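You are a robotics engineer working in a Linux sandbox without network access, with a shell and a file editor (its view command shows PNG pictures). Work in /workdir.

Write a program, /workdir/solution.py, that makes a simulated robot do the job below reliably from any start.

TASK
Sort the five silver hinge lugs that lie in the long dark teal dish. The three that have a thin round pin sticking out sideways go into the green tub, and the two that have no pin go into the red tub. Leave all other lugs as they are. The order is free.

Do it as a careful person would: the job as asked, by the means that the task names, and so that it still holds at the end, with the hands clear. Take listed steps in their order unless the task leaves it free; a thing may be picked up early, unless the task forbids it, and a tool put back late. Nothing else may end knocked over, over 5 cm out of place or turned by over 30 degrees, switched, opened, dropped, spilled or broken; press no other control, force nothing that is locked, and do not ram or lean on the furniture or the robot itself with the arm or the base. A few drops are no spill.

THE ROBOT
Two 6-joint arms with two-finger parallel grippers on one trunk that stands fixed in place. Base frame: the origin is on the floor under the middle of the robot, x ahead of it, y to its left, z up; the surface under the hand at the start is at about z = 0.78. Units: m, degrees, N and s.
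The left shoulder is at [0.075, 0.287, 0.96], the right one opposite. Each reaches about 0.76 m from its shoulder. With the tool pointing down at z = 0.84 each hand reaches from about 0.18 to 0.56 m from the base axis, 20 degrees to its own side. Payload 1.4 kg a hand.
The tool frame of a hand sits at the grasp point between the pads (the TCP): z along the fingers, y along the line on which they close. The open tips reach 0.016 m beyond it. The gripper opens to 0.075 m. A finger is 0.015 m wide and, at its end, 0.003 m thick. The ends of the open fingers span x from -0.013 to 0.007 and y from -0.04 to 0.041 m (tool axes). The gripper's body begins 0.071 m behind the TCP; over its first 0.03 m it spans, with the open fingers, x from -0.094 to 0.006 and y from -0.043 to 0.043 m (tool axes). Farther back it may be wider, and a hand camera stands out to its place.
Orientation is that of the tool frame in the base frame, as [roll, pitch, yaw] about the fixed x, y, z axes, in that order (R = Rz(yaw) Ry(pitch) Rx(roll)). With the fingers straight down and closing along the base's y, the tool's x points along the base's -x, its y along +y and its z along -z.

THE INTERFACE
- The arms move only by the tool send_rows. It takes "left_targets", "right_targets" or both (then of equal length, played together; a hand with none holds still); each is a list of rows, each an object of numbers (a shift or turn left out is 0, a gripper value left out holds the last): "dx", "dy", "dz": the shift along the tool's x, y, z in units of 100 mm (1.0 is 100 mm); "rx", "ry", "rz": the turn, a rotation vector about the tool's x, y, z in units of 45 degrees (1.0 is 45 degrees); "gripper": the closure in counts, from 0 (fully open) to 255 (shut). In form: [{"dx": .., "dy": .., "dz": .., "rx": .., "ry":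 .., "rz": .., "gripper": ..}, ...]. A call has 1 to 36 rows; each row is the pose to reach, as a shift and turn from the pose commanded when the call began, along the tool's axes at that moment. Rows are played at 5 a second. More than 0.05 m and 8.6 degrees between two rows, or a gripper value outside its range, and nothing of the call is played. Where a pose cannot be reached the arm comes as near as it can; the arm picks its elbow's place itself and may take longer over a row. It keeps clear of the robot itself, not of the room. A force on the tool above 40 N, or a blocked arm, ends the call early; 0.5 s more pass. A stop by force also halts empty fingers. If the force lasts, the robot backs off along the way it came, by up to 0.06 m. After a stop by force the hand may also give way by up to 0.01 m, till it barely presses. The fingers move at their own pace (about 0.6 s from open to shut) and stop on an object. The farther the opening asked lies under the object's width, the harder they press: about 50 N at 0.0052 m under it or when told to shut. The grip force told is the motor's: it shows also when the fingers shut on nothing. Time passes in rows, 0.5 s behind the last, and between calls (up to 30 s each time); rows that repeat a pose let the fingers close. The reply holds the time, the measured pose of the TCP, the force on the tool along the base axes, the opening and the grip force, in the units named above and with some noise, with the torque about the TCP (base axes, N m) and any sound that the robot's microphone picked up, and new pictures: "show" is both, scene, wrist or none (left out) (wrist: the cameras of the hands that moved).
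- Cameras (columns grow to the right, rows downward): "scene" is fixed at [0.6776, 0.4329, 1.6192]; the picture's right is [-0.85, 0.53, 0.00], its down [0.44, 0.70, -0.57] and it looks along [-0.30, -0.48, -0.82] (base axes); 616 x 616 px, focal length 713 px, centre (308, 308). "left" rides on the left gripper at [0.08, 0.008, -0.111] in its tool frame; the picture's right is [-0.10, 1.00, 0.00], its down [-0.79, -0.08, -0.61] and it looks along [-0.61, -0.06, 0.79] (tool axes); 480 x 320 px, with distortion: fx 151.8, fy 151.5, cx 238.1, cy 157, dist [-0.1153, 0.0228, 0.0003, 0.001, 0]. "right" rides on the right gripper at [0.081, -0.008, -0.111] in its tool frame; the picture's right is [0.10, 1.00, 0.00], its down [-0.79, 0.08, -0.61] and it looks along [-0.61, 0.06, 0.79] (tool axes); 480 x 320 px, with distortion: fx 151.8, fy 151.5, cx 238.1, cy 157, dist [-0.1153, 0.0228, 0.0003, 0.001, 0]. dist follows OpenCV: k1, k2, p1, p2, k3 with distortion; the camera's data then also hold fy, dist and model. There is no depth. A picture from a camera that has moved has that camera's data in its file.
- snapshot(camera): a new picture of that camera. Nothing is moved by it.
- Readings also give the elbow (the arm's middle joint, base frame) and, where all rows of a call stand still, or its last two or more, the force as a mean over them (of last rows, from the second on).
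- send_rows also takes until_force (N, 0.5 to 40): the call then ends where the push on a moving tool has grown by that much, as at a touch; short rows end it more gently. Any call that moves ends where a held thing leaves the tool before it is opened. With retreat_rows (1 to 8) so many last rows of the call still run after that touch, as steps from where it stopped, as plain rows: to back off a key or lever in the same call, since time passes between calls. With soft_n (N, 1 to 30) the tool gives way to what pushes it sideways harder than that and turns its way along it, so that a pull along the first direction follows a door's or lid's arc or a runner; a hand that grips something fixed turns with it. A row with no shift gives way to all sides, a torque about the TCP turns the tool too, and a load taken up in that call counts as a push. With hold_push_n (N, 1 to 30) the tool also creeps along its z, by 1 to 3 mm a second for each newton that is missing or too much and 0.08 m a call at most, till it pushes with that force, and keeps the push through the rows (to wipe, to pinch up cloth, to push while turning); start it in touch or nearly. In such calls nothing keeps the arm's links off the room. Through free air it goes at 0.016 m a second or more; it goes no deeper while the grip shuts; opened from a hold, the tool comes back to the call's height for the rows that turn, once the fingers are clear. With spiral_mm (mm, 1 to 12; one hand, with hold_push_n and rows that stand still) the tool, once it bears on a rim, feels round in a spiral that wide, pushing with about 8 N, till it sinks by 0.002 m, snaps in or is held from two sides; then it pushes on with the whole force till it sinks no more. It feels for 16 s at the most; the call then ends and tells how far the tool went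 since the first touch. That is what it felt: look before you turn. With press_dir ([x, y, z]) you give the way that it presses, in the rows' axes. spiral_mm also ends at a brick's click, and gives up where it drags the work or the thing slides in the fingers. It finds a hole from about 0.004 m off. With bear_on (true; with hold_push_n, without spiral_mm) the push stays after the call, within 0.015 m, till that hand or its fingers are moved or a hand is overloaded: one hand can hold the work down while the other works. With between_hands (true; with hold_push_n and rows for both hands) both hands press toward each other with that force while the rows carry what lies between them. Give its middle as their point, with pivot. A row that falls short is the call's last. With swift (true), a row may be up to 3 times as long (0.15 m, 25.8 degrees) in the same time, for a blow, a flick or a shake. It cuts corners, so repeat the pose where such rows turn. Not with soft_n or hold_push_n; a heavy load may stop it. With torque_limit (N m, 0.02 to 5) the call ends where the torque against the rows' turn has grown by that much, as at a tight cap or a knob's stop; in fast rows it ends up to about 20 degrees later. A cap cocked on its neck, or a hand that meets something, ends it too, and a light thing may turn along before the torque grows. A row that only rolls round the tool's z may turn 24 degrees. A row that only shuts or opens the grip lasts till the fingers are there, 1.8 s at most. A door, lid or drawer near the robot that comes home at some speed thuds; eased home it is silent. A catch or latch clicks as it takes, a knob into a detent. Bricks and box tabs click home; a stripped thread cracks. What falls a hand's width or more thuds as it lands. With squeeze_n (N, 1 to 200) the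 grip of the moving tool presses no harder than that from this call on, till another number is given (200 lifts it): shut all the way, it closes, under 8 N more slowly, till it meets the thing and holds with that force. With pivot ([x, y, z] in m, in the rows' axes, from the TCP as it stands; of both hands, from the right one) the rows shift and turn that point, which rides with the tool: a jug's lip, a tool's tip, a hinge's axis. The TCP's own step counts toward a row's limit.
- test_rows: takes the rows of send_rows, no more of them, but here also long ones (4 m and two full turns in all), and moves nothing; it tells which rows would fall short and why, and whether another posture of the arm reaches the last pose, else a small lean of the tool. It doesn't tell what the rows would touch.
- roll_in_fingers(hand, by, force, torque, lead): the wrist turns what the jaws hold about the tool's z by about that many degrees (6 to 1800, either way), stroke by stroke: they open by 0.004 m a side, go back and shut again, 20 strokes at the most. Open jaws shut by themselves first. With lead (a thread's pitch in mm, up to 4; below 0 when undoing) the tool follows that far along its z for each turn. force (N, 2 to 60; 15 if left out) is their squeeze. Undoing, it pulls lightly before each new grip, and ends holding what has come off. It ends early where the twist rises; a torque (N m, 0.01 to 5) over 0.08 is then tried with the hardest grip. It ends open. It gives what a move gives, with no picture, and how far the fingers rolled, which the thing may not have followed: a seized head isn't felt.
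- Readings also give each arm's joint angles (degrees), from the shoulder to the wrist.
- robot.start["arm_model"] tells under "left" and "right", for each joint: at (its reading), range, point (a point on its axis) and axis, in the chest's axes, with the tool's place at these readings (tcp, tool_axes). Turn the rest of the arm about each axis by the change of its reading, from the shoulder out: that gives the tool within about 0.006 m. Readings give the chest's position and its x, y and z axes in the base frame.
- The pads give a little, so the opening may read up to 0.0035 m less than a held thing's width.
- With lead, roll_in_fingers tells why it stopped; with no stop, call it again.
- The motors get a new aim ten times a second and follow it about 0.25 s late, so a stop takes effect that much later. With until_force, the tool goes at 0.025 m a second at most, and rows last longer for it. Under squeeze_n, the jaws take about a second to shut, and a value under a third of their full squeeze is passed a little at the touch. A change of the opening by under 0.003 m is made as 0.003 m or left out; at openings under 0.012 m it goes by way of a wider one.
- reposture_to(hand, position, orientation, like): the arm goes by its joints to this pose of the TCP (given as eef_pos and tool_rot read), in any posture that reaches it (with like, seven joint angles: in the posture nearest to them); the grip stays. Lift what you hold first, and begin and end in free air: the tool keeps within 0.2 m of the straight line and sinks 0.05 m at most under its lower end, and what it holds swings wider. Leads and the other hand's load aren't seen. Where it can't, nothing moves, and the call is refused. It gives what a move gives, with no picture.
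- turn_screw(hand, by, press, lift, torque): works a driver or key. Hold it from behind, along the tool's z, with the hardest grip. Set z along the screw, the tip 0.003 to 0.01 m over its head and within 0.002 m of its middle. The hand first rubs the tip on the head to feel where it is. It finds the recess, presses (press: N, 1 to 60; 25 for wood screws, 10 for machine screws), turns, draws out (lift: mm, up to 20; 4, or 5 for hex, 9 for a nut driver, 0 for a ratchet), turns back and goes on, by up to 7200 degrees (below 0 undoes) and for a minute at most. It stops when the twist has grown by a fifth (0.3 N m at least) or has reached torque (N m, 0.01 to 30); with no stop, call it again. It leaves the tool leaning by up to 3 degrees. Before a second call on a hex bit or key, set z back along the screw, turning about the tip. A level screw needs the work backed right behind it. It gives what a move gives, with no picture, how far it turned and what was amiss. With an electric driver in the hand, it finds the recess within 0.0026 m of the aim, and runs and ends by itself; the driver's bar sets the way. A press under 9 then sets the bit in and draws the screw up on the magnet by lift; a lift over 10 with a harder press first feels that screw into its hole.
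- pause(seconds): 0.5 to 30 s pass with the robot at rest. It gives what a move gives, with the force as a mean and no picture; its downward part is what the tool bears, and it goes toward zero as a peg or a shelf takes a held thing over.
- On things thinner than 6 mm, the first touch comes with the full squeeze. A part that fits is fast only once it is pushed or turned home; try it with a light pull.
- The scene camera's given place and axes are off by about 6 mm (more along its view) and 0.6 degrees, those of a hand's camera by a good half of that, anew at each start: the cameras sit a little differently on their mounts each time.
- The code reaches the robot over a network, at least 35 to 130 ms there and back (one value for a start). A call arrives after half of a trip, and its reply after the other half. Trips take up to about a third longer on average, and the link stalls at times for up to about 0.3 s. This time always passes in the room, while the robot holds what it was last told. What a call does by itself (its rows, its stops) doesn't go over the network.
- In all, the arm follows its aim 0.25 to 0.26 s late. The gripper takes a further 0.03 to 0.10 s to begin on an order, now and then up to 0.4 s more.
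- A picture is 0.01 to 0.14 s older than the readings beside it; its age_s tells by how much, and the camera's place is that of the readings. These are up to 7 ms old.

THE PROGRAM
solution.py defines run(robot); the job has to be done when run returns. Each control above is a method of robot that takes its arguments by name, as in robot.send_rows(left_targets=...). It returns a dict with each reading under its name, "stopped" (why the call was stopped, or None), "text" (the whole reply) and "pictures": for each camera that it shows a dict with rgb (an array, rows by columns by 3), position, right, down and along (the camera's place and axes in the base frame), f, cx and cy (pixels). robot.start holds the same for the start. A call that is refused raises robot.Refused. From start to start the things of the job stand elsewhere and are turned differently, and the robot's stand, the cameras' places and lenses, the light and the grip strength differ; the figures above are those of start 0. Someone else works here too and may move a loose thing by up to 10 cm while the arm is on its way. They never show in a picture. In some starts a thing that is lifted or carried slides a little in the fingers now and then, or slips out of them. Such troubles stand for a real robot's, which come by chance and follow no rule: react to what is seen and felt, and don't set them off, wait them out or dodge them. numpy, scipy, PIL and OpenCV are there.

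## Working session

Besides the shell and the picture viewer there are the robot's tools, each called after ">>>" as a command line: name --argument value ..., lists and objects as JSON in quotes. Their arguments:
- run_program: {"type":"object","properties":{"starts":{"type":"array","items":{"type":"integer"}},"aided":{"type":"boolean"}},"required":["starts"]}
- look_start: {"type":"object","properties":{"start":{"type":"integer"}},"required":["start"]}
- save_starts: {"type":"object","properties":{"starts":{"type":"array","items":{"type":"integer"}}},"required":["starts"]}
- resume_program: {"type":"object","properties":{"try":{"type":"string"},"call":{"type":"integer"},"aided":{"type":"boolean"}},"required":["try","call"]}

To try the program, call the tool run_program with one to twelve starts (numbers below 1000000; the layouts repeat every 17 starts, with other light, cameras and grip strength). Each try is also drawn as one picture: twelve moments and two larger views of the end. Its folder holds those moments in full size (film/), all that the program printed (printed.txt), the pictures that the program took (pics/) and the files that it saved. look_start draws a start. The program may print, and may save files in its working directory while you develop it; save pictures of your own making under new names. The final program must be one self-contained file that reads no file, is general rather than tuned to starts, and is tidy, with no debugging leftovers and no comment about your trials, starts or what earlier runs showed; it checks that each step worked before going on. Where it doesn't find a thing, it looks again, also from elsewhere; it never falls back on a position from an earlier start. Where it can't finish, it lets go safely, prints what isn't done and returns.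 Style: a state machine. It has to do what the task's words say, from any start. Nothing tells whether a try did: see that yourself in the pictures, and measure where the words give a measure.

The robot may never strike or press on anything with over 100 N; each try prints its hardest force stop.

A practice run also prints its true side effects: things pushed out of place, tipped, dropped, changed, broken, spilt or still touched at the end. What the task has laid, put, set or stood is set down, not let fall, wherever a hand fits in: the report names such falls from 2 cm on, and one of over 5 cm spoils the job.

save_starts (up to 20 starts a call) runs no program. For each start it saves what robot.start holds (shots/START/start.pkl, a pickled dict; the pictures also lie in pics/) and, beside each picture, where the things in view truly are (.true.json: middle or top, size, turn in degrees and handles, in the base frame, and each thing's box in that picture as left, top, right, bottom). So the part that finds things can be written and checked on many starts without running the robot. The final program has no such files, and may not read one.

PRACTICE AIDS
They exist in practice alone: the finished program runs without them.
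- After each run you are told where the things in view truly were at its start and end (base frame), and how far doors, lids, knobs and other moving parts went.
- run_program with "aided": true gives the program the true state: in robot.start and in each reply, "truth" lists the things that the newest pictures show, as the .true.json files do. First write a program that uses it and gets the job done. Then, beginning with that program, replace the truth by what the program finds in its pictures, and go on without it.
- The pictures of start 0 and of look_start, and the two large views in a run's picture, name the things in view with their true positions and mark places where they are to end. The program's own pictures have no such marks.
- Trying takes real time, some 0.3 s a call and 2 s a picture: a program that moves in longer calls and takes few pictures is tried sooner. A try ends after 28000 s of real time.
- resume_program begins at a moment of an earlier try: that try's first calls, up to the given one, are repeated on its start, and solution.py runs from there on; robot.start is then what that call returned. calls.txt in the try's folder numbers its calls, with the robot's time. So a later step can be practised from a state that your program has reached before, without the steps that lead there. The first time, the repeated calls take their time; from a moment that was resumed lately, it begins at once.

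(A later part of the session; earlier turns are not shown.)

```bash
cd /workdir && cat parts/d_hand.py parts/e_plan.py
```

```text
# ------------------------------------------------------------------------------------------- hands

class Setback(Exception):
    """A step did not work out; the message tells what was seen or felt."""


WIDE_OPEN = 0.075
# Sections of a finger in the tool frame: z, the x of its sloping back, and its thickness in front.
FINGER = np.array([(16, -6, 3), (-10, -35, 7), (-50, -79, 24), (-71, -94, 25)]) * MM
FINGER_FRONT = 7 * MM
FINGER_CORNER = np.array([FINGER_FRONT, 0, FINGER[0, 0]])


def finger_section(z, opening, side):
    back, thickness = (np.interp(-z, -FINGER[:, 0], FINGER[:, k]) for k in (1, 2))
    xs = np.linspace(FINGER_FRONT, back, 4)
    ys = opening / 2 + np.append(np.zeros(4), np.linspace(thickness, max(thickness / 2, 3 * MM), 4))
    return np.column_stack([np.tile(xs, 2), side * ys, np.full(8, z)])


@functools.cache
def hand_points(opening):
    """Points on the fingers from their tips up, the gripper's body and its camera, in the tool frame."""
    fingers = [finger_section(z, opening, side)
               for z in np.linspace(FINGER[0, 0], FINGER[-1, 0], 25) for side in (-1, 1)]
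    body = grid(np.linspace(-0.094, 0.006, 6), np.linspace(-0.045, 0.045, 5), [-0.071])
    camera = grid(*[np.linspace(-0.02, 0.02, 3)] * 3) + (0.08, 0, -0.111)
    return np.vstack(fingers + [body, camera])


def finger_outlines(opening):
    """The fingers' edges as the hand's camera sees them: points, tangents and outward directions."""
    edges = []
    for side in (-1, 1):
        for points, outward in FINGER_EDGES:
            points = (np.array(points) * MM + (0, opening / 2, 0)) * (1, side, 1)
            outward = np.tile(np.multiply(outward, (1, side, 1)), (len(points), 1))
            edges.append((points, unit(np.gradient(points, axis=0)), outward))
    return [np.vstack(column) for column in zip(*edges)]


FINGER_EDGES = [
    (np.linspace((7, 3.3, 11), (7, 6.7, -8), 5), (0, 1, 0)),
    (np.linspace((7, 9.1, -16), (7, 21.7, -46), 6), (0, 1, 0)),
    (np.linspace((-8, 0, 11), (-33.3, 0, -25), 8), (0, -1, 0)),
    (np.linspace((7, 0.8, 14.2), (7, 1.2, 14.2), 3), (0, 0, 1)),
]


class Chain:
    """The kinematics of an arm."""

    def __init__(self, model, chest):
        self.moving = np.linalg.norm(model["axis"], axis=1) > 0.5
        self.home = np.radians(model["at"])[self.moving]
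        self.limits = np.radians(np.array(model["range"])[self.moving] + (2, -2)).T
        self.pivots = from_frame(chest, model["point"])[self.moving]
        self.axes = unit(np.array(model["axis"])[self.moving]) @ chest[:3, :3].T
        axes = Rotation.from_matrix(np.transpose(model["tool_axes"])).as_matrix()
        self.tool = chest @ frame(model["tcp"], axes)

    def forward(self, joints):
        """The tool's pose, and how its position and its turn change with each joint."""
        pose, axes, pivots = np.eye(4), [], []
        for axis, pivot, angle in zip(self.axes, self.pivots, joints - self.home):
            axes.append(pose[:3, :3] @ axis)
            pivots.append(from_frame(pose, pivot))
            rotation = turn_by(axis * angle)
            pose = pose @ frame(pivot - rotation @ pivot, rotation)
        pose = pose @ self.tool
        return pose, np.cross(axes, pose[:3, 3] - pivots).T, np.transpose(axes)

    def inverse(self, goal):
        """Joint angles that reach the goal, or None."""
        joints, lever, last = self.limits.mean(0), 0.2, np.inf
        for _ in range(40):
            pose, shift, spin = self.forward(joints)
            miss = np.append(goal[:3, 3] - pose[:3, 3], lever * turn_vector(goal[:3, :3] @ pose[:3, :3].T))
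            size = np.linalg.norm(miss)
            if size < 0.3 * MM:
                return joints
            if abs(last - size) < 0.01 * size:
                break
            slopes, last = np.vstack([shift, lever * spin]), size
            change = np.linalg.solve(slopes.T @ slopes + (0.05 * size + 1e-5) * np.eye(6), slopes.T @ miss)
            joints = np.clip(joints + change * min(1, 0.5 / np.abs(change).max()), *self.limits)
        return None


class Hand:
    """An arm with its gripper and camera. Its poses are true ones, as far as pictures have told."""

    def __init__(self, robot, side):
        self.robot, self.side, self.reply = robot, side, robot.start
        chest = frame(robot.start["chest position"], np.transpose(robot.start["chest axes"]))
        self.chain = Chain(robot.start["arm_model"][side], chest)
        self.shoulder = self.chain.pivots[0]
        self.commanded = self.reading
        self.error = np.eye(4)  # the true pose of the tool in the frame of the read one
        self.mount = np.linalg.inv(self.reading) @ camera_pose(robot.start["pictures"][side])
        self.aligned = False  # whether the error has been measured yet

    @property
    def reading(self):
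        return frame(self.reply[f"{self.side}_eef_pos"], turn("xyz", self.reply[f"{self.side}_tool_rot"]))

    @property
    def pose(self):
        return self.reading @ self.error

    @property
    def opening(self):
        return self.reply[f"{self.side}_width"]

    @property
    def holds(self):
        return 1.2 * MM < self.opening < 32 * MM and self.reply[f"{self.side}_finger_force"] > 5

    def bearing(self, point):
        return heading(point - self.shoulder)

    def joints_for(self, pose):
        return self.chain.inverse(pose @ np.linalg.inv(self.error))

    def reaches(self, *poses):
        """Whether all poses can be reached, with some reach to spare."""
        return all(self.joints_for(shifted(pose, spare * unit(pose[:3, 3] - self.shoulder))) is not None
                   for spare in (8 * MM, 0) for pose in poses)

    def play(self, poses, opening=None):
        """Command a series of poses, as the motors count them."""
        for first in range(0, len(poses), 36):
            batch, rows = poses[first:first + 36], []
            for pose in batch:
                change = np.linalg.inv(self.commanded) @ pose
                values = np.append(change[:3, 3] / 0.1, np.degrees(turn_vector(change[:3, :3])) / 45)
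                rows.append(dict(zip(("dx", "dy", "dz", "rx", "ry", "rz"), values.tolist())))
            if opening is not None:
                rows[0]["gripper"] = float(np.clip(255 * (1 - opening / WIDE_OPEN), 0, 255))
            self.reply = self.robot.send_rows(**{f"{self.side}_targets": rows})
            self.commanded = batch[-1]
            short = "out of reach" in self.reply["text"]
            if self.reply["stopped"] or short:
                self.commanded = self.reading
            if self.reply["stopped"]:
                raise Setback(self.reply["stopped"])
            if np.linalg.norm(self.reading[:3, 3] - batch[-1][:3, 3]) > 30 * MM:
                raise Setback(f"the {self.side} hand fell short of its aim")

    def grip(self, opening):
        self.play([self.commanded], opening)

    def travel(self, goal, opening=None, stride=25 * MM):
        """Go to the goal in a straight line, turning the way that the joints would."""
        start, end = self.commanded, goal @ np.linalg.inv(self.error)
        first = np.radians(self.reply[f"{self.side}_joint angles"])[self.chain.moving]
        last = self.chain.inverse(end)
        if last is None:
            raise Setback(f"the {self.side} hand cannot reach {goal[:3, 3].round(3)}")
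        shares = np.linspace(0, 1, 21)
        turns = Rotation.from_matrix([start[:3, :3]] + [
            self.chain.forward(first + s * (last - first))[0][:3, :3] for s in shares[1:]])
        if np.degrees((turns[0].inv() * turns).magnitude().max()) < 80:
            shares, turns = shares[[0, -1]], turns[[0, -1]]
        rate = np.degrees((turns[:-1].inv() * turns[1:]).magnitude() / np.diff(shares)).max()
        way = end[:3, 3] - start[:3, 3]
        count = int(max(np.linalg.norm(way) / stride, rate / 7.5)) + 1
        path = Slerp(shares, turns)
        self.play([frame(start[:3, 3] + s * way, path(s).as_matrix())
                   for s in np.linspace(0, 1, count + 1)[1:]], opening)

    def step(self, goal, stride=10 * MM):
        """Move by just the difference to a near goal, which keeps up the lead that friction needs."""
        end, now = goal @ np.linalg.inv(self.error), self.reading
        change = np.append(end[:3, 3] - now[:3, 3], turn_vector(end[:3, :3] @ now[:3, :3].T))
        count = int(max(np.linalg.norm(change[:3]) / stride, np.linalg.norm(change[3:]) / 0.1)) + 1
        self.play([nudged(self.commanded, change * k / count, self.commanded[:3, 3])
                   for k in range(1, count + 1)])

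    def miss(self, goal):
        """The way that is left from the fingertips to their place in the goal pose."""
        return from_frame(goal, FINGER_CORNER) - from_frame(self.pose, FINGER_CORNER)

    def centre_over(self, goal, tolerance):
        """Work the hand sideways till it is straight over the goal."""
        for _ in range(5):
            if np.linalg.norm(self.miss(goal)[:2]) < tolerance:
                break
            self.step(shifted(self.pose, self.miss(goal) * (1, 1, 0)))

    def rise(self, z):
        """Go straight up till the tool is at least about that high."""
        for _ in range(2):
            if self.pose[2, 3] < z - 5 * MM:
                self.step(at_height(self.pose, z), stride=15 * MM)

    def look(self):
        self.reply = {**self.reply, **self.robot.snapshot(camera=self.side)}
        view = View(self.reply["pictures"][self.side], self.mount)
        hidden = view.covered_by(grid([-0.094, 0.01], np.linspace(-0.065, 0.065, 5), [-0.062, -0.13]))
        for side, k in itertools.product((-1, 1), range(len(FINGER) - 1)):
            hidden |= view.covered_by(np.vstack([finger_section(z, self.opening, side) for z in FINGER[k:k + 2, 0]]))
        view.clear = ~ndimage.binary_dilation(hidden, iterations=2)
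        view.pose = self.pose @ self.mount
        return view

    def calibrate(self):
        """Find how the camera sits on the hand from the outline of the open fingers."""
        view = self.look()
        view.pose = given = self.mount
        image = cv2.GaussianBlur(view.rgb, (0, 0), 0.7).max(2)
        points, tangents, outward = finger_outlines(self.opening)
        across = view.across(points, tangents)
        across *= np.sign(((view.project(points + MM * outward) - view.project(points)) * across).sum(1))[:, None]
        shifts = grid(*[np.arange(-10, 11) * MM] * 3)
        pixels = view.project(points - shifts[:, None])
        contrast = np.log((sample(image, pixels + across) + 12) / (sample(image, pixels - across) + 12))
        step = np.append(shifts[np.clip(contrast, 0, 0.3).sum(1).argmax()], np.zeros(3))
        doubt = np.array([12 * MM] * 3 + [0.012] * 3)
        offsets = np.arange(-2, 2.01, 0.125)
        for _ in range(2):
            pixels = view.project(points, nudged(given, step, view.eye))
            probes = pixels[:, None] + offsets[:, None] * across[:, None]
            rise = (sample(image, probes + across[:, None], cv2.INTER_CUBIC)
                    - sample(image, probes - across[:, None], cv2.INTER_CUBIC))
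            targets, found = pixels + offsets[rise.argmax(1), None] * across, rise.max(1) > 6

            def misses(trial):
                return ((view.project(points, nudged(given, trial, view.eye)) - targets) * across).sum(1)[found]

            step = least_squares(lambda trial: np.append(misses(trial), trial / doubt), step,
                                 loss="cauchy", f_scale=0.5, x_scale=doubt).x
        fits = (np.abs(misses(step)) < 1).sum() > 0.7 * len(points)
        if fits:
            self.mount = nudged(given, step, view.eye)
        return fits


# ---------------------------------------------------------------------------------------- planning

TRAVEL_Z = TABLE_Z + 0.105  # the tool's height when it moves over the vessels
HOVER_Z = TABLE_Z + 0.088
RELEASE_GAP = 4 * MM


@dataclass
class Plan:
    hand: Hand
    pose: np.ndarray  # of the tool, down at the lug
    opening: float
    held: np.ndarray  # the pose of the lug in the tool frame
    tilt: float  # of the tool, with the lug lying as it did


def tool_turn(yaw, tilt, lean=0.0):
    """The fingers point down, tilted away from the camera and leaning along their closing line."""
    return turn("yxz", (-tilt, lean, yaw)) @ FINGERS_DOWN


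def wrapped(degrees):
    return (degrees + 180) % 360 - 180


class Obstacles:
    def __init__(self, vessels, lugs):
        self.vessels = vessels
        self.tree = cKDTree(np.vstack([lug.points for lug in lugs])) if lugs else None

    def from_walls(self, points):
        return min(vessel.clearance(points).min() for vessel in self.vessels)

    def from_lugs(self, points, enough):
        if self.tree is None:
            return enough
        return min(self.tree.query(points, distance_upper_bound=enough)[0].min(), enough)


def pinch(points):
    """Where closing fingers meet points given in the tool frame, and a mark for that hold."""
    x, y, z = points.T
    back = np.interp(-z, -FINGER[:, 0], FINGER[:, 1])
    depth = np.minimum.reduce([FINGER[0, 0] - z, FINGER_FRONT - x, 0.67 * (x - back)])
    between = depth > 0
    if between.sum() < 20:
        return 0.0, 0.0, -np.inf
    low, high = y[between].min(), y[between].max()
    sides = between & (y < low + 0.7 * MM), between & (y > high - 0.7 * MM)
    bite = min(depth[side].max() for side in sides)
    flat = sum(min(side.sum() / 25, 1) for side in sides)
    skew = cKDTree(points[sides[0], ::2]).query(points[sides[1], ::2])[0].min() / max(high - low, MM)
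    return low, high, min(bite / MM, 4) + 2 * flat - 4 * skew


def pinches(lug, hand):
    """Ways to pinch the lug as (mark, yaw, tilt, the fingertips' place, width), the best first."""
    points, block = lug.points, from_frame(lug.pose, lug.shape.block_middle)
    floor = lug.vessel.floor if lug.vessel else TABLE_Z
    squarest = heading(lug.pose[:3, np.abs(lug.pose[2, :2]).argmin()])
    found = []
    for yaw, tilt, lift in itertools.product(squarest + np.arange(0, 360, 15), (3, 10, 17, 24, 31), (1.5, 4.5)):
        twist = abs(wrapped(yaw - hand.bearing(block)))
        if twist > 115:
            continue
        rotation, ahead = tool_turn(yaw, tilt), turn("z", yaw)[:, 0]
        base = np.append(block[:2], max(floor, block[2] - 8 * MM) + lift * MM)
        corners = [base + ahead * (shift + tilt / 8 - 6) * MM for shift in np.arange(-10, 11, 2)]
        holds = np.array([pinch((points - corner) @ rotation + FINGER_CORNER) for corner in corners])
        for k in range(1, len(corners) - 1):
            near = holds[k - 1:k + 2]
            low, high = near[:, 0].min(), near[:, 1].max()
            mark = near[:, 2].min() - abs(k - 5) / 4 - abs(tilt - 20) / 20 - (twist / 80) ** 2 - (high - low) / (8 * MM)
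            if np.isfinite(mark):
                found.append((mark, yaw, tilt, corners[k] + rotation[:, 1] * (low + high) / 2, high - low))
    return sorted(found, key=lambda way: -way[0])


def grasp_plans(lug, hand, obstacles, shunned):
    """Grasps that the hand reaches, the best first. Those like a shunned pose come late."""
    rated = []
    for mark, yaw, tilt, corner, width in pinches(lug, hand)[:400]:
        level = tool_turn(yaw, tilt)
        held = np.linalg.inv(frame(corner - level @ FINGER_CORNER, level)) @ lug.pose
        mark -= 4 * sum(np.linalg.norm(pose[:2, 3] - corner[:2]) < 20 * MM
                        and abs(pose[:3, 1] @ level[:, 1]) > 0.94 for pose in shunned)
        for gaps in np.array([(5.5, 5.5), (3.5, 6), (6, 3.5), (2.5, 2.5)]) * MM:
            opening = width + gaps.sum()
            outline = hand_points(round(opening, 3))
            for lean in (0, -7, 7, -14, 14):
                rotation = tool_turn(yaw, tilt, lean)
                place = corner + level[:, 1] * (gaps[1] - gaps[0]) / 2 + UP * abs(rotation[2, 1]) * width / 2
                pose = frame(place - rotation @ FINGER_CORNER, rotation)
                points = from_frame(pose, outline)
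                room = min(obstacles.from_walls(points), obstacles.from_lugs(points[:128], 5 * MM) - MM)
                rating = mark + (room + 2 * min(room, 0) + 0.6 * gaps.min()) / MM - (lean / 8) ** 2
                if room > -4 * MM:
                    rated.append((rating, Plan(hand, pose, opening, held, tilt)))
    for rating, plan in sorted(rated, key=lambda pair: -pair[0])[:500]:
        if hand.reaches(at_height(plan.pose, TRAVEL_Z), plan.pose):
            plan.rating = rating
            yield plan


def placing_plan(grasp, shape, vessel, wish, obstacles):
    """How to set the held lug down in the vessel, near the wished spot; None if out of reach."""
    hand = grasp.hand
    lug_points, lug_middle = from_frame(grasp.held, shape.corners[::3]), from_frame(grasp.held, shape.middle)
    outline = hand_points(round(grasp.opening, 3))
    spots = from_frame(vessel.pose, grid(np.arange(-90, 91, 10) * MM, np.arange(-20, 21, 10) * MM, [0]))
    spots = spots[vessel.beyond_edge(spots) < -vessel.inset - 15 * MM]
    bearing = hand.bearing(wish)
    kept = wrapped(heading(-grasp.pose[:3, 0]) - bearing)
    rated = []
    for twist, tip in itertools.product([kept, *range(-110, 111, 22)], (0, 8, 16, 24, 32)):
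        rotation = turn_by(turn("z", bearing)[:, 1] * np.radians(-tip)) @ tool_turn(bearing + twist, grasp.tilt)
        lowest = (np.vstack([lug_points, outline[:128]]) @ rotation[2]).min()
        if (outline[128:] @ rotation[2]).min() < lowest:
            continue
        for spot in spots:
            pose = at_height(frame(spot - rotation @ lug_middle, rotation), vessel.floor - lowest)
            lug, fingers = from_frame(pose, lug_points), from_frame(pose, outline)
            walls = min(obstacles.from_walls(fingers), obstacles.from_walls(lug) + 3 * MM, 12 * MM)
            apart = obstacles.from_lugs(np.vstack([lug, fingers[:128]]), 14 * MM)
            if walls > 2 * MM and apart > 2 * MM:
                rating = (walls + apart - np.linalg.norm((spot - wish)[:2]) / 20) / MM - tip / 4 - abs(twist - kept) / 50
                rated.append((rating, pose))
    for _, pose in sorted(rated, key=lambda pair: -pair[0]):
        if hand.reaches(at_height(pose, TRAVEL_Z), pose):
            return Plan(hand, pose, grasp.opening, grasp.held, grasp.tilt)
    return None


def viewing_pose(hand, target, aside=0.0):
    """A pose from which the camera looks steeply down on the target, with nothing in its way."""
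    for stand_off, tilt in itertools.product(np.arange(0.045, 0.25, 0.015), (8, 20, 32)):
        yaw = hand.bearing(target)
        eye = np.append(target[:2], TABLE_Z + 0.2) + turn("z", yaw) @ (-stand_off, aside, 0)
        rotation = tool_turn(yaw, tilt)
        pose = frame(eye - rotation @ hand.mount[:3, 3], rotation)
        if hand.reaches(pose):
            return pose
    raise Setback(f"the {hand.side} hand cannot get a view of {target[:2].round(3)}")
```

```bash
cd /workdir && cat parts/f_machine.py dev/harness.py dev/build.sh
```

```text
# ------------------------------------------------------------------------------- the state machine

WANTED = {True: 3, False: 2}  # how many lugs have a pin, and how many have none
MOST_SETBACKS = 25


class State(enum.Enum):
    FIND_VESSELS = enum.auto()
    SURVEY = enum.auto()
    CHOOSE = enum.auto()
    APPROACH = enum.auto()
    GRASP = enum.auto()
    CARRY = enum.auto()
    SET_DOWN = enum.auto()
    VERIFY = enum.auto()
    SEARCH_TABLE = enum.auto()
    RECOVER = enum.auto()
    FINISH = enum.auto()
    DONE = enum.auto()


class Sorter:
    """Each state is the method of the same name; it returns the next state or raises a Setback."""

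    def __init__(self, robot):
        self.robot = robot
        self.hands = [Hand(robot, "left"), Hand(robot, "right")]
        self.vessels = self.dish, self.green, self.red = make_vessels()
        self.hand = None  # the one at work; the other one is parked
        self.lugs = []
        self.to_survey = []  # vessels whose contents have to be looked at afresh
        self.lug = self.target = self.grasping = self.placing = None
        self.failed_grasps = []
        self.verified = False
        self.setbacks = 0

    def run(self):
        state = State.FIND_VESSELS
        while state is not State.DONE:
            try:
                state = getattr(self, state.name.lower())()
            except (Setback, self.robot.Refused) as setback:
                print(f"{state.name}: {setback}")
                self.setbacks += 1
                state = State.RECOVER if self.setbacks < MOST_SETBACKS else State.FINISH

    # States

    def find_vessels(self):
        for hand in self.hands:
            self.park(hand)
        view = self.scene_view()
        for vessel in self.vessels:
            seen, share = vessel.fit(view, vessel.search(view, (0.5, 0), 0.36), tilt_doubt=0.6)
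            if share > 0.6:
                vessel.pose = vessel.grounded(seen, view.eye)
        self.to_survey = [self.dish]
        return State.SURVEY

    def survey(self):
        while self.to_survey:
            vessel = self.to_survey[0]
            hand = self.use(self.hand_for(vessel))
            views = []
            for aside in (-0.04, 0.04):
                hand.travel(viewing_pose(hand, vessel.middle, aside), WIDE_OPEN)
                if not hand.aligned:
                    print("calibrated", hand.calibrate(), hand.mount[:3, 3])
                views.append(self.align(vessel, follow=True))
            self.lugs = [lug for lug in self.lugs if lug.vessel is not vessel] + lugs_in(vessel, views)
            self.to_survey.remove(vessel)
        return State.CHOOSE

    def choose(self):
        misplaced = [lug for lug in self.lugs if lug.vessel is not self.tub_for(lug)]
        if not misplaced:
            return State.VERIFY
        for lug in sorted(misplaced, key=lambda lug: (not lug.shape.pinned, -lug.match)):
            tub = self.tub_for(lug)
            obstacles = self.obstacles(lug)
            for hand in sorted(self.hands, key=lambda hand: np.linalg.norm(hand.shoulder - tub.middle)):
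                for grasp in itertools.islice(grasp_plans(lug, hand, obstacles, self.failed_grasps), 2):
                    placing = placing_plan(grasp, lug.shape, tub, tub.middle, obstacles)
                    if placing:
                        self.lug, self.target, self.grasping, self.placing = lug, tub, grasp, placing
                        return State.APPROACH
        raise Setback("no way to take any of the lugs")

    def approach(self):
        plan = self.grasping
        hand = self.use(plan.hand)
        hand.travel(at_height(plan.pose, TRAVEL_Z), plan.opening)
        hand.step(at_height(plan.pose, HOVER_Z))
        self.align(self.lug.vessel)
        return State.GRASP

    def grasp(self):
        hand = self.hand
        self.lower(self.grasping.pose, self.lug.vessel, 1.2 * MM)
        hand.grip(0)
        if not hand.holds:
            self.failed_grasps.append(self.grasping.pose)
            raise Setback("the fingers shut on nothing")
        hand.rise(TRAVEL_Z)
        return State.CARRY

    def carry(self):
        hand = self.hand
        hand.travel(at_height(self.placing.pose, TRAVEL_Z))
        self.align(self.target, follow=True)
        return State.SET_DOWN

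    def set_down(self):
        hand = self.hand
        self.lower(self.placing.pose, self.target, 3 * MM)
        self.lug.pose, self.lug.vessel = hand.pose @ self.placing.held, self.target
        hand.grip(hand.opening + 2 * RELEASE_GAP)
        hand.rise(TRAVEL_Z)
        self.to_survey = [self.dish]
        return State.SURVEY

    def verify(self):
        if not self.verified:
            self.verified, self.to_survey = True, [self.red, self.green]
            return State.SURVEY
        return State.FINISH

    def recover(self):
        hand = self.hand
        hand.grip(hand.opening + 2 * RELEASE_GAP)
        hand.rise(TRAVEL_Z)
        self.scene_view()
        self.to_survey = [self.target, self.dish]
        return State.SURVEY

    def finish(self):
        self.park(self.hand)
        return State.DONE

    # Helpers

    def tub_for(self, lug):
        return self.green if lug.shape.pinned else self.red

    def obstacles(self, lug):
        return Obstacles(self.vessels, [other for other in self.lugs if other is not lug])

    def hand_for(self, vessel):
        if vessel is self.dish:
            done = sum(lug.shape.pinned and lug.vessel is self.green for lug in self.lugs)
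            vessel = self.green if done < WANTED[True] else self.red
        return self.hands[int(vessel.middle[1] < (self.green.middle[1] + self.red.middle[1]) / 2)]

    def scene_view(self):
        picture = self.robot.snapshot(camera="scene")["pictures"]["scene"]
        return View(picture, camera_pose(picture))

    def park(self, hand):
        hand.rise(TRAVEL_Z)
        hand.travel(frame((hand.shoulder[0] + 0.24, 1.1 * hand.shoulder[1], TABLE_Z + 0.2), tool_turn(0, 10)), WIDE_OPEN)

    def use(self, hand):
        if self.hand not in (None, hand):
            self.park(self.hand)
        self.hand = hand
        return hand

    def align(self, vessel, follow=False):
        """Take a picture with the hand, and correct the hand's pose by where the rim shows in it."""
        hand = self.hand
        view = hand.look()
        doubt = 1 if hand.aligned else 4
        seen, share = vessel.fit(view, vessel.pose, doubt) if hand.aligned else (None, 0)
        if share < 0.75:
            seen, share = vessel.fit(view, vessel.search(view, vessel.middle, 0.13), doubt)
        if share < 0.6:
            raise Setback(f"the rim of the {vessel.name} does not show")
        change = np.linalg.inv(vessel.pose) @ seen
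        print("   align", hand.side, vessel.name, round(share, 2), (change[:3, 3] * 1e3).round(1), np.degrees(turn_vector(change[:3, :3])).round(1))
        if hand.aligned and (np.linalg.norm(change[:2, 3]) > 20 * MM or abs(heading(change[:3, 0])) > 8):
            vessel.pose = vessel.grounded(seen, view.eye)
            print("MOVED")
            if not follow:
                raise Setback(f"the {vessel.name} has been moved")
        view.pose = vessel.pose @ np.linalg.inv(seen) @ view.pose
        hand.error = np.linalg.inv(hand.reading) @ view.pose @ np.linalg.inv(hand.mount)
        hand.aligned = True
        return view

    def lower(self, goal, vessel, tolerance):
        hand = self.hand
        hand.centre_over(goal, 3 * MM)
        hand.step(shifted(goal, UP * 20 * MM))
        hand.centre_over(goal, 2 * tolerance)
        self.align(vessel)
        hand.centre_over(goal, tolerance)
        hand.step(shifted(goal, UP * 8 * MM), stride=5 * MM)
        hand.centre_over(goal, 1.5 * tolerance)
        for _ in range(3):
            hand.step(goal, stride=5 * MM)
            if hand.miss(goal)[2] > -0.7 * MM:
                break
        print("   miss", (hand.miss(goal) * 1e3).round(1))
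        self.align(vessel)
        print("   miss", (hand.miss(goal) * 1e3).round(1))


def run(robot):
    Sorter(robot).run()


# ======================= development harness =======================
import pickle, time, traceback
np.set_printoptions(suppress=True, precision=4, linewidth=200)

class Rec:
    def __init__(s, robot):
        s.r = robot; s.start = robot.start; s.Refused = robot.Refused; s.log = []; s.truth = robot.start.get('truth'); s.S = None; s.state = ''
        s.add('start', {}, robot.start)
    def add(s, name, kw, r):
        q = dict(r); q['pictures'] = {k: dict(p, rgb=cv2.imencode('.png', p['rgb'], [cv2.IMWRITE_PNG_COMPRESSION, 1])[1]) for k, p in r.get('pictures', {}).items()}
        s.log.append((name, kw, q, s.state))
        if r.get('pictures') and r.get('truth'): s.truth = r['truth']
    def __getattr__(s, name):
        def f(**kw):
            r = getattr(s.r, name)(**kw); s.add(name, kw, r)
            for line in r['text'].split('\n'):
                if any(w in line for w in ('sound', 'hear', 'out of reach', 'stopped')): print('   !!', len(s.log) - 1, line[:230])
            return r
        return f

def describe(l):
    if l.vessel is None: p = l.pose
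    else: p = np.linalg.inv(l.vessel.pose) @ l.pose
    return f"{'P' if l.shape.pinned else 'n'} {(p[:3,3]*1e3).round(0)} {heading(p[:3,0]):.0f} up{l.pose[2,:3].round(1)} g{l.gain:.0f} m{l.match:.2f}"

def pack(v):
    return dict(rgb=cv2.imencode('.png', v.rgb.astype(np.uint8))[1], pose=v.pose.copy(), focal=v.focal, centre=v.centre, distortion=v.distortion, clear=np.packbits(v.clear))

def instrument(rec, S):
    rec.S = S; rec.surveys = []
    for st in State:
        n = st.name.lower()
        if hasattr(S, n):
            def wrap(f, n=n):
                def g():
                    rec.state = n; t = time.process_time(); k = len(rec.log) - 1
                    out = f()
                    note = ''
                    if n == 'choose' and out is State.APPROACH:
                        g_, p_ = S.grasping, S.placing
                        ang = lambda p: Rotation.from_matrix(p[:3, :3] @ FINGERS_DOWN).as_euler('yxz', degrees=True).round(0)
                        note = f'{describe(S.lug)} | {g_.hand.side} {g_.pose[:3,3]} {ang(g_.pose)} open {g_.opening:.4f} r{getattr(g_,"rating",0):.1f} -> {S.target.name if S.target else None} {p_.pose[:3,3]} {ang(p_.pose)}'
                    if n in ('grasp', 'carry'): note = f'width {S.hand.opening}'
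                    print(f'[{n} {k}-{len(rec.log)-1} t={rec.log[-1][2].get("time")} cpu={time.process_time()-t:.1f}]', note)
                    return out
                return g
            setattr(S, n, wrap(getattr(S, n)))

_lugs_in = lugs_in
def lugs_in(vessel, views, *a, **k):
    found = _lugs_in(vessel, views, *a, **k)
    REC.surveys.append(dict(vessel=vessel.name, pose=vessel.pose.copy(), views=[pack(v) for v in views], truth=REC.truth, call=len(REC.log) - 1, state=REC.state))
    print('   seen in', vessel.name, ' ; '.join(describe(l) for l in found))
    if USE_TRUTH and REC.truth:
        nm = {'teal dish': 'dish', 'green tub': 'good tub', 'red tub': 'scrap tub'}[vessel.name]
        t = [t for t in REC.truth if nm in t['name']][0]; yaw = t['yaw']
        if abs(wrapped(yaw - heading(vessel.pose[:3, 0]))) > 90: yaw += 180
        W = vessel.pose @ np.linalg.inv(frame(np.r_[t['centre'][:2], .78], turn('z', yaw))); out = []
        for t in REC.truth:
            if 'lug' in t['name'] and vessel.beyond_edge(from_frame(W, t['centre'])) < 0:
                sh = SHAPES['pinless' not in t['name']]
                l = Lug(sh, W @ frame(t['centre'], turn('z', t['yaw'])) @ frame((-.009, .005 * sh.pinned, -.008)), vessel, 200, 1)
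                near = [f for f in found if np.linalg.norm(f.middle - l.middle) < .012]
                if near and (t['tilt'] > 5 or (near[0].shape is sh and near[0].pose[2, 2] > .98)): l = near[0]; l.shape = sh
                out.append(l)
        return out
    return found

def run(robot):
    global REC
    REC = Rec(robot)
    try:
        S = Sorter(REC); instrument(REC, S); main(S)
    except Exception: traceback.print_exc(); print(traceback.format_exc())
    pickle.dump(REC.log, open('log.pkl', 'wb')); pickle.dump(REC.surveys, open('surveys.pkl', 'wb'))
    print(' ' * 2600); print('END setbacks', S.setbacks, [(l.shape.pinned, l.vessel.name if l.vessel else None) for l in S.lugs])

def main(S): S.run()
USE_TRUTH = False
#!/bin/sh
cd /workdir; cat parts/*.py > dev/main.py; cp dev/main.py solution.py
if [ "$1" != final ]; then cat dev/harness.py >> solution.py; for f in "$@"; do cat dev/$f.py >> solution.py; done; fi
python3 -m py_compile solution.py
```

>>> run_program --starts '[1,2,3,4,5,6]' --aided true

```text
start 1: the program ran to its end; ended at 7106 s after 6171 calls; force stops 6020, the hardest at 58 N; side effects: none; picture: runs/006_start1/film.png
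truly, at the start (base frame, m): hinge lug middle [0.385, 0.084, 0.792], turned -90.0 degrees; good tub middle [0.538, 0.099, 0.807], turned -173.0 degrees; hinge lug middle [0.385, 0.0, 0.792], turned -90.0 degrees; hinge lug middle [0.385, -0.084, 0.792], turned -90.0 degrees; pinless hinge lug middle [0.39, 0.042, 0.792], turned -90.0 degrees; scrap tub middle [0.563, -0.151, 0.807], turned -96.0 degrees; pinless hinge lug middle [0.39, -0.042, 0.792], turned -90.0 degrees; hinge lug middle [0.441, 0.487, 0.808], turned 80.0 degrees; hinge lug middle [0.438, 0.461, 0.808], turned 158.0 degrees; mirrored hinge lug middle [0.398, 0.534, 0.788], turned -172.0 degrees; hinge lug middle [0.444, 0.464, 0.802], turned 34.0 degrees; hinge lug middle [0.43, 0.476, 0.781], turned 114.0 degrees; dark teal weighing dish middle [0.39, 0.0, 0.802], turned -90.0 degrees; hinge lug middle [0.462, 0.463, 0.814], turned 107.0 degrees; hinge lug middle [0.439, 0.518, 0.8], turned 131.0 degrees; hinge lug middle [0.462, 0.495, 0.803], turned 97.0 degrees
truly, at the end (base frame, m): hinge lug middle [0.533, 0.094, 0.792], turned -92.0 degrees; good tub middle [0.538, 0.099, 0.807], turned -173.0 degrees; hinge lug middle [0.497, 0.092, 0.792], turned -89.0 degrees; hinge lug middle [0.564, 0.092, 0.792], turned -136.0 degrees; pinless hinge lug middle [0.39, 0.042, 0.792], turned -90.0 degrees; scrap tub middle [0.559, -0.147, 0.807], turned -82.0 degrees; pinless hinge lug middle [0.527, -0.193, 0.789], turned -115.0 degrees; hinge lug middle [0.447, 0.453, 0.781], turned -154.0 degrees; hinge lug middle [0.482, 0.437, 0.806], turned -125.0 degrees; hinge lug middle [0.482, 0.435, 0.796], turned 138.0 degrees; hinge lug middle [0.469, 0.451, 0.793], turned -81.0 degrees; hinge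 lug middle [0.496, 0.443, 0.795], turned 113.0 degrees; hinge lug middle [0.522, 0.435, 0.786], turned -73.0 degrees; hinge lug middle [0.5, 0.479, 0.803], turned 103.0 degrees; hinge lug middle [0.521, 0.463, 0.797], turned -88.0 degrees; hinge lug middle [0.531, 0.439, 0.783], turned 46.0 degrees
truly, parts that move: count key slides from 0 (shut) to 5 (open) mm: -0 at the start, -0 to -0 on the way, -0 at the end; reset key slides from 0 (shut) to 5 (open) mm: -0 at the start, -0 to -0 on the way, -0 at the end
                                                                                                                                                                                                                                                                                                                                                                                                                                                                                                                                                                                                                                                                                                                                                                                                                                                                                                                                                                                                                                                                                                                                                                                                                                                                                                                                                                                                                                                                                                                                                                                                                                                                                                                                                                                                                                                                                                                                                    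                                                                                                                                                                                                                                                                                                                                                                                                                                                                                                                 
END setbacks 6025 [(True, 'green tub'), (True, 'green tub'), (True, 'green tub'), (False, 'teal dish'), (False, 'teal dish')]

start 2: the program ran to its end; ended at 259 s after 203 calls; force stops 0; side effects: none; picture: runs/006_start2/film.png
truly, at the start (base frame, m): hinge lug middle [0.435, 0.084, 0.792], turned -90.0 degrees; good tub middle [0.6, 0.132, 0.807], turned -178.0 degrees; hinge lug middle [0.435, 0.0, 0.792], turned -90.0 degrees; hinge lug middle [0.435, -0.084, 0.792], turned -90.0 degrees; pinless hinge lug middle [0.44, 0.042, 0.792], turned -90.0 degrees; scrap tub middle [0.614, -0.058, 0.807], turned -78.0 degrees; pinless hinge lug middle [0.44, -0.042, 0.792], turned -90.0 degrees; dark teal weighing dish middle [0.44, 0.0, 0.802], turned -90.0 degrees; hinge lug middle [0.488, 0.461, 0.808], turned 158.0 degrees; hinge lug middle [0.494, 0.464, 0.802], turned 34.0 degrees; hinge lug middle [0.512, 0.463, 0.814], turned 107.0 degrees; hinge lug middle [0.497, 0.453, 0.781], turned -154.0 degrees; hinge lug middle [0.532, 0.435, 0.796], turned 138.0 degrees; hinge lug middle [0.532, 0.437, 0.806], turned -125.0 degrees; hinge lug middle [0.48, 0.476, 0.781], turned 114.0 degrees; hinge lug middle [0.491, 0.487, 0.808], turned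 80.0 degrees
truly, at the end (base frame, m): hinge lug middle [0.566, 0.127, 0.792], turned -93.0 degrees; good tub middle [0.6, 0.132, 0.807], turned -178.0 degrees; hinge lug middle [0.607, 0.12, 0.792], turned -109.0 degrees; hinge lug middle [0.586, 0.136, 0.792], turned -86.0 degrees; pinless hinge lug middle [0.617, -0.041, 0.792], turned -134.0 degrees; scrap tub middle [0.614, -0.058, 0.807], turned -78.0 degrees; pinless hinge lug middle [0.641, -0.075, 0.792], turned -121.0 degrees; hinge lug middle [0.488, 0.461, 0.808], turned 158.0 degrees; hinge lug middle [0.494, 0.464, 0.802], turned 34.0 degrees; hinge lug middle [0.491, 0.487, 0.808], turned 80.0 degrees; hinge lug middle [0.48, 0.476, 0.781], turned 114.0 degrees; hinge lug middle [0.497, 0.453, 0.781], turned -154.0 degrees; hinge lug middle [0.512, 0.463, 0.814], turned 107.0 degrees; hinge lug middle [0.532, 0.437, 0.806], turned -125.0 degrees; hinge lug middle [0.519, 0.451, 0.793], turned -81.0 degrees; hinge lug middle [0.532, 0.435, 0.796], turned 138.0 degrees
truly, parts that move: count key slides from 0 (shut) to 5 (open) mm: -0 at the start, -0 to -0 on the way, -0 at the end; reset key slides from 0 (shut) to 5 (open) mm: -0 at the start, -0 to -0 on the way, -0 at the end
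                                                                                                                                                                                                                                                                                                                                                                                                                                                                                                                                                                                                                                                                                                                                                                                                                                                                                                                                                                                                                                                                                                                                                                                                                                                                                                                                                                                                                                                                                                                                                                                                                                                                                                                                                                                                                                                                                                                                                                                                                                                                                                                                                                                                                                                                                                                                                                                                                                                                            
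END setbacks 2 [(False, 'red tub'), (False, 'red tub'), (True, 'green tub'), (True, 'green tub'), (True, 'green tub')]

start 3: the program ran to its end; ended at 262 s after 182 calls; force stops 0; side effects: none; picture: runs/006_start3/film.png
truly, at the start (base frame, m): hinge lug middle [0.385, 0.084, 0.792], turned -90.0 degrees; good tub middle [0.544, 0.143, 0.807], turned -69.0 degrees; hinge lug middle [0.385, 0.0, 0.792], turned -90.0 degrees; hinge lug middle [0.385, -0.084, 0.792], turned -90.0 degrees; pinless hinge lug middle [0.39, 0.042, 0.792], turned -90.0 degrees; scrap tub middle [0.565, -0.168, 0.807], turned -93.0 degrees; pinless hinge lug middle [0.39, -0.042, 0.792], turned -90.0 degrees; dark teal weighing dish middle [0.39, 0.0, 0.802], turned -90.0 degrees; hinge lug middle [0.438, 0.461, 0.808], turned 158.0 degrees; hinge lug middle [0.482, 0.435, 0.796], turned 138.0 degrees; hinge lug middle [0.482, 0.437, 0.806], turned -125.0 degrees; hinge lug middle [0.462, 0.463, 0.814], turned 107.0 degrees; hinge lug middle [0.444, 0.464, 0.802], turned 34.0 degrees; hinge lug middle [0.447, 0.453, 0.781], turned -154.0 degrees; hinge lug middle [0.469, 0.451, 0.793], turned -81.0 degrees; hinge lug middle [0.441, 0.487, 0.808], turned 80.0 degrees
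truly, at the end (base frame, m): hinge lug middle [0.532, 0.116, 0.792], turned -155.0 degrees; good tub middle [0.548, 0.145, 0.807], turned -71.0 degrees; hinge lug middle [0.547, 0.143, 0.792], turned -94.0 degrees; hinge lug middle [0.558, 0.17, 0.792], turned -64.0 degrees; pinless hinge lug middle [0.561, -0.175, 0.792], turned -94.0 degrees; scrap tub middle [0.56, -0.17, 0.807], turned -96.0 degrees; pinless hinge lug middle [0.535, -0.197, 0.792], turned -12.0 degrees; hinge lug middle [0.438, 0.461, 0.808], turned 158.0 degrees; hinge lug middle [0.444, 0.464, 0.802], turned 34.0 degrees; hinge lug middle [0.462, 0.463, 0.814], turned 107.0 degrees; hinge lug middle [0.441, 0.487, 0.808], turned 80.0 degrees; hinge lug middle [0.447, 0.453, 0.781], turned -154.0 degrees; hinge lug middle [0.482, 0.437, 0.806], turned -125.0 degrees; hinge lug middle [0.482, 0.435, 0.796], turned 138.0 degrees; hinge lug middle [0.469, 0.451, 0.793], turned -81.0 degrees; hinge lug middle [0.462, 0.495, 0.803], turned 97.0 degrees
truly, parts that move: count key slides from 0 (shut) to 5 (open) mm: -0 at the start, -0 to -0 on the way, -0 at the end; reset key slides from 0 (shut) to 5 (open) mm: -0 at the start, -0 to -0 on the way, -0 at the end
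                                                                                                                                                                                                                                                                                                                                                                                                                                                                                                                                                                                                                                                                                                                                                                                                                                                                                                                                                                                                                                                                                                                                                                                                                                                                                                                                                                                                                                                                                                                                                                                                                                                                                                                                                                                                                                                                                                                                                                                                                                                                                                                                                                                                                                                                                                                                                                                                                                                                            
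END setbacks 0 [(False, 'red tub'), (False, 'red tub'), (True, 'green tub'), (True, 'green tub'), (True, 'green tub')]

start 4: the program ran to its end; ended at 104 s after 54 calls; force stops 0; side effects: none; picture: runs/006_start4/film.png
truly, at the start (base frame, m): hinge lug middle [0.385, 0.134, 0.792], turned -90.0 degrees; good tub middle [0.55, 0.197, 0.807], turned 23.0 degrees; hinge lug middle [0.385, 0.05, 0.792], turned -90.0 degrees; hinge lug middle [0.385, -0.034, 0.792], turned -90.0 degrees; pinless hinge lug middle [0.39, 0.092, 0.792], turned -90.0 degrees; scrap tub middle [0.574, -0.033, 0.807], turned -95.0 degrees; pinless hinge lug middle [0.39, 0.008, 0.792], turned -90.0 degrees; dark teal weighing dish middle [0.39, 0.05, 0.802], turned -90.0 degrees; hinge lug middle [0.482, 0.485, 0.796], turned 138.0 degrees; hinge lug middle [0.438, 0.511, 0.808], turned 158.0 degrees; hinge lug middle [0.482, 0.487, 0.806], turned -125.0 degrees; hinge lug middle [0.462, 0.513, 0.814], turned 107.0 degrees; hinge lug middle [0.444, 0.514, 0.802], turned 34.0 degrees; hinge lug middle [0.447, 0.503, 0.781], turned -154.0 degrees; hinge lug middle [0.469, 0.501, 0.793], turned -81.0 degrees
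truly, at the end (base frame, m): hinge lug middle [0.385, 0.134, 0.792], turned -90.0 degrees; good tub middle [0.55, 0.197, 0.807], turned 23.0 degrees; hinge lug middle [0.385, 0.05, 0.792], turned -90.0 degrees; hinge lug middle [0.385, -0.034, 0.792], turned -90.0 degrees; pinless hinge lug middle [0.39, 0.092, 0.792], turned -90.0 degrees; scrap tub middle [0.574, -0.033, 0.807], turned -95.0 degrees; pinless hinge lug middle [0.39, 0.008, 0.792], turned -90.0 degrees; hinge lug middle [0.522, 0.485, 0.786], turned -73.0 degrees; hinge lug middle [0.531, 0.489, 0.783], turned 46.0 degrees; hinge lug middle [0.543, 0.483, 0.788], turned -173.0 degrees; hinge lug middle [0.59, 0.484, 0.793], turned -69.0 degrees; hinge lug middle [0.581, 0.494, 0.792], turned 22.0 degrees; hinge lug middle [0.568, 0.506, 0.796], turned -124.0 degrees; mirrored hinge lug middle [0.581, 0.502, 0.802], turned -111.0 degrees; dark teal weighing dish middle [0.39, 0.05, 0.802], turned -90.0 degrees; hinge lug middle [0.588, 0.478, 0.79], turned -158.0 degrees
truly, parts that move: count key slides from 0 (shut) to 5 (open) mm: -0 at the start, -0 to -0 on the way, -0 at the end; reset key slides from 0 (shut) to 5 (open) mm: -0 at the start, -0 to -0 on the way, -0 at the end
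                                                                                                                                                                                                                                                                                                                                                                                                                                                                                                                                                                                                                                                                                                                                                                                                                                                                                                                                                                                                                                                                                                                                                                                                                                                                                                                                                                                                                                                                                                                                                                                                                                                                                                                                                                                                                                                                                                                                                                                                                                                                                                                                                                                                                                                                                                                                                                                                                                                                        
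END setbacks 4 [(True, 'teal dish'), (True, 'teal dish'), (True, 'teal dish'), (False, 'teal dish'), (False, 'teal dish')]

start 5: the program ran to its end; ended at 180 s after 126 calls; force stops 0; side effects: none; picture: runs/006_start5/film.png
truly, at the start (base frame, m): hinge lug middle [0.435, 0.134, 0.792], turned -90.0 degrees; good tub middle [0.598, 0.245, 0.807], turned -169.0 degrees; hinge lug middle [0.435, 0.05, 0.792], turned -90.0 degrees; hinge lug middle [0.435, -0.034, 0.792], turned -90.0 degrees; pinless hinge lug middle [0.44, 0.092, 0.792], turned -90.0 degrees; scrap tub middle [0.61, -0.1, 0.807], turned 16.0 degrees; pinless hinge lug middle [0.44, 0.008, 0.792], turned -90.0 degrees; dark teal weighing dish middle [0.44, 0.05, 0.802], turned -90.0 degrees
truly, at the end (base frame, m): hinge lug middle [0.595, 0.245, 0.792], turned -92.0 degrees; good tub middle [0.599, 0.245, 0.807], turned -169.0 degrees; hinge lug middle [0.572, 0.229, 0.792], turned -61.0 degrees; hinge lug middle [0.435, -0.034, 0.792], turned -90.0 degrees; pinless hinge lug middle [0.44, 0.092, 0.792], turned -90.0 degrees; scrap tub middle [0.61, -0.1, 0.807], turned 16.0 degrees; pinless hinge lug middle [0.44, 0.008, 0.792], turned -90.0 degrees; hinge lug middle [0.488, 0.511, 0.808], turned 158.0 degrees; hinge lug middle [0.494, 0.514, 0.802], turned 34.0 degrees; hinge lug middle [0.497, 0.503, 0.781], turned -154.0 degrees; hinge lug middle [0.512, 0.513, 0.814], turned 107.0 degrees; hinge lug middle [0.532, 0.487, 0.806], turned -125.0 degrees; hinge lug middle [0.519, 0.501, 0.793], turned -81.0 degrees; hinge lug middle [0.532, 0.485, 0.796], turned 138.0 degrees; hinge lug middle [0.546, 0.493, 0.795], turned 113.0 degrees; hinge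 lug middle [0.572, 0.485, 0.786], turned -73.0 degrees
truly, parts that move: count key slides from 0 (shut) to 5 (open) mm: -0 at the start, -0 to -0 on the way, -0 at the end; reset key slides from 0 (shut) to 5 (open) mm: -0 at the start, -0 to -0 on the way, -0 at the end
                                                                                                                                                                                                                                                                                                                                                                                                                                                                                                                                                                                                                                                                                                                                                                                                                                                                                                                                                                                                                                                                                                                                                                                                                                                                                                                                                                                                                                                                                                                                                                                                                                                                                                                                                                                                                                                                                                                                                                                                                                                                                                                                                                                                         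                                                                                                                                                                                                                                                               
END setbacks 4 [(True, 'green tub'), (True, 'green tub'), (True, 'teal dish'), (False, 'teal dish'), (False, 'teal dish')]

start 6: the program ran to its end; ended at 277 s after 187 calls; force stops 0; side effects: none; picture: runs/006_start6/film.png
truly, at the start (base frame, m): hinge lug middle [0.335, 0.084, 0.792], turned -90.0 degrees; good tub middle [0.502, 0.123, 0.807], turned 9.0 degrees; hinge lug middle [0.335, 0.0, 0.792], turned -90.0 degrees; hinge lug middle [0.335, -0.084, 0.792], turned -90.0 degrees; pinless hinge lug middle [0.34, 0.042, 0.792], turned -90.0 degrees; scrap tub middle [0.512, -0.139, 0.807], turned -9.0 degrees; pinless hinge lug middle [0.34, -0.042, 0.792], turned -90.0 degrees; dark teal weighing dish middle [0.34, 0.0, 0.802], turned -90.0 degrees; hinge lug middle [0.432, 0.435, 0.796], turned 138.0 degrees; hinge lug middle [0.388, 0.461, 0.808], turned 158.0 degrees; hinge lug middle [0.432, 0.437, 0.806], turned -125.0 degrees; hinge lug middle [0.412, 0.463, 0.814], turned 107.0 degrees; hinge lug middle [0.394, 0.464, 0.802], turned 34.0 degrees; count key middle [0.648, -0.116, 0.826], slid to -0.0 (shut 0.0, open 0.005); hinge lug middle [0.397, 0.453, 0.781], turned -154.0 degrees; reset key middle [0.648, -0.148, 0.826], slid to -0.0 (shut 0.0, open 0.005)
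truly, at the end (base frame, m): hinge lug middle [0.495, 0.119, 0.792], turned -94.0 degrees; good tub middle [0.502, 0.123, 0.807], turned 9.0 degrees; hinge lug middle [0.461, 0.115, 0.792], turned -92.0 degrees; hinge lug middle [0.528, 0.117, 0.792], turned -136.0 degrees; pinless hinge lug middle [0.476, -0.151, 0.792], turned -91.0 degrees; scrap tub middle [0.512, -0.139, 0.807], turned -9.0 degrees; pinless hinge lug middle [0.512, -0.142, 0.792], turned -92.0 degrees; hinge lug middle [0.388, 0.461, 0.808], turned 158.0 degrees; hinge lug middle [0.412, 0.463, 0.814], turned 107.0 degrees; hinge lug middle [0.394, 0.464, 0.802], turned 34.0 degrees; hinge lug middle [0.39, 0.487, 0.808], turned 80.0 degrees; hinge lug middle [0.397, 0.453, 0.781], turned -154.0 degrees; hinge lug middle [0.432, 0.437, 0.806], turned -125.0 degrees; hinge lug middle [0.38, 0.477, 0.781], turned 114.0 degrees; hinge lug middle [0.432, 0.435, 0.796], turned 138.0 degrees; hinge lug middle [0.419, 0.451, 0.793], turned -81.0 degrees
truly, parts that move: count key slides from 0 (shut) to 5 (open) mm: -0 at the start, -0 to -0 on the way, -0 at the end; reset key slides from 0 (shut) to 5 (open) mm: -0 at the start, -0 to -0 on the way, -0 at the end
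                                                                                                                                                                                                                                                                                                                                                                                                                                                                                                                                                                                                                                                                                                                                                                                                                                                                                                                                                                                                                                                                                                                                                                                                                                                                                                                                                                                                                                                                                                                                                                                                                                                                                                                                                                                                                                                                                                                                                                                                                                                                                                                                                                                                                                                                                                                                                                                                                                                                            
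END setbacks 0 [(False, 'red tub'), (False, 'red tub'), (True, 'green tub'), (True, 'green tub'), (True, 'green tub')]
```

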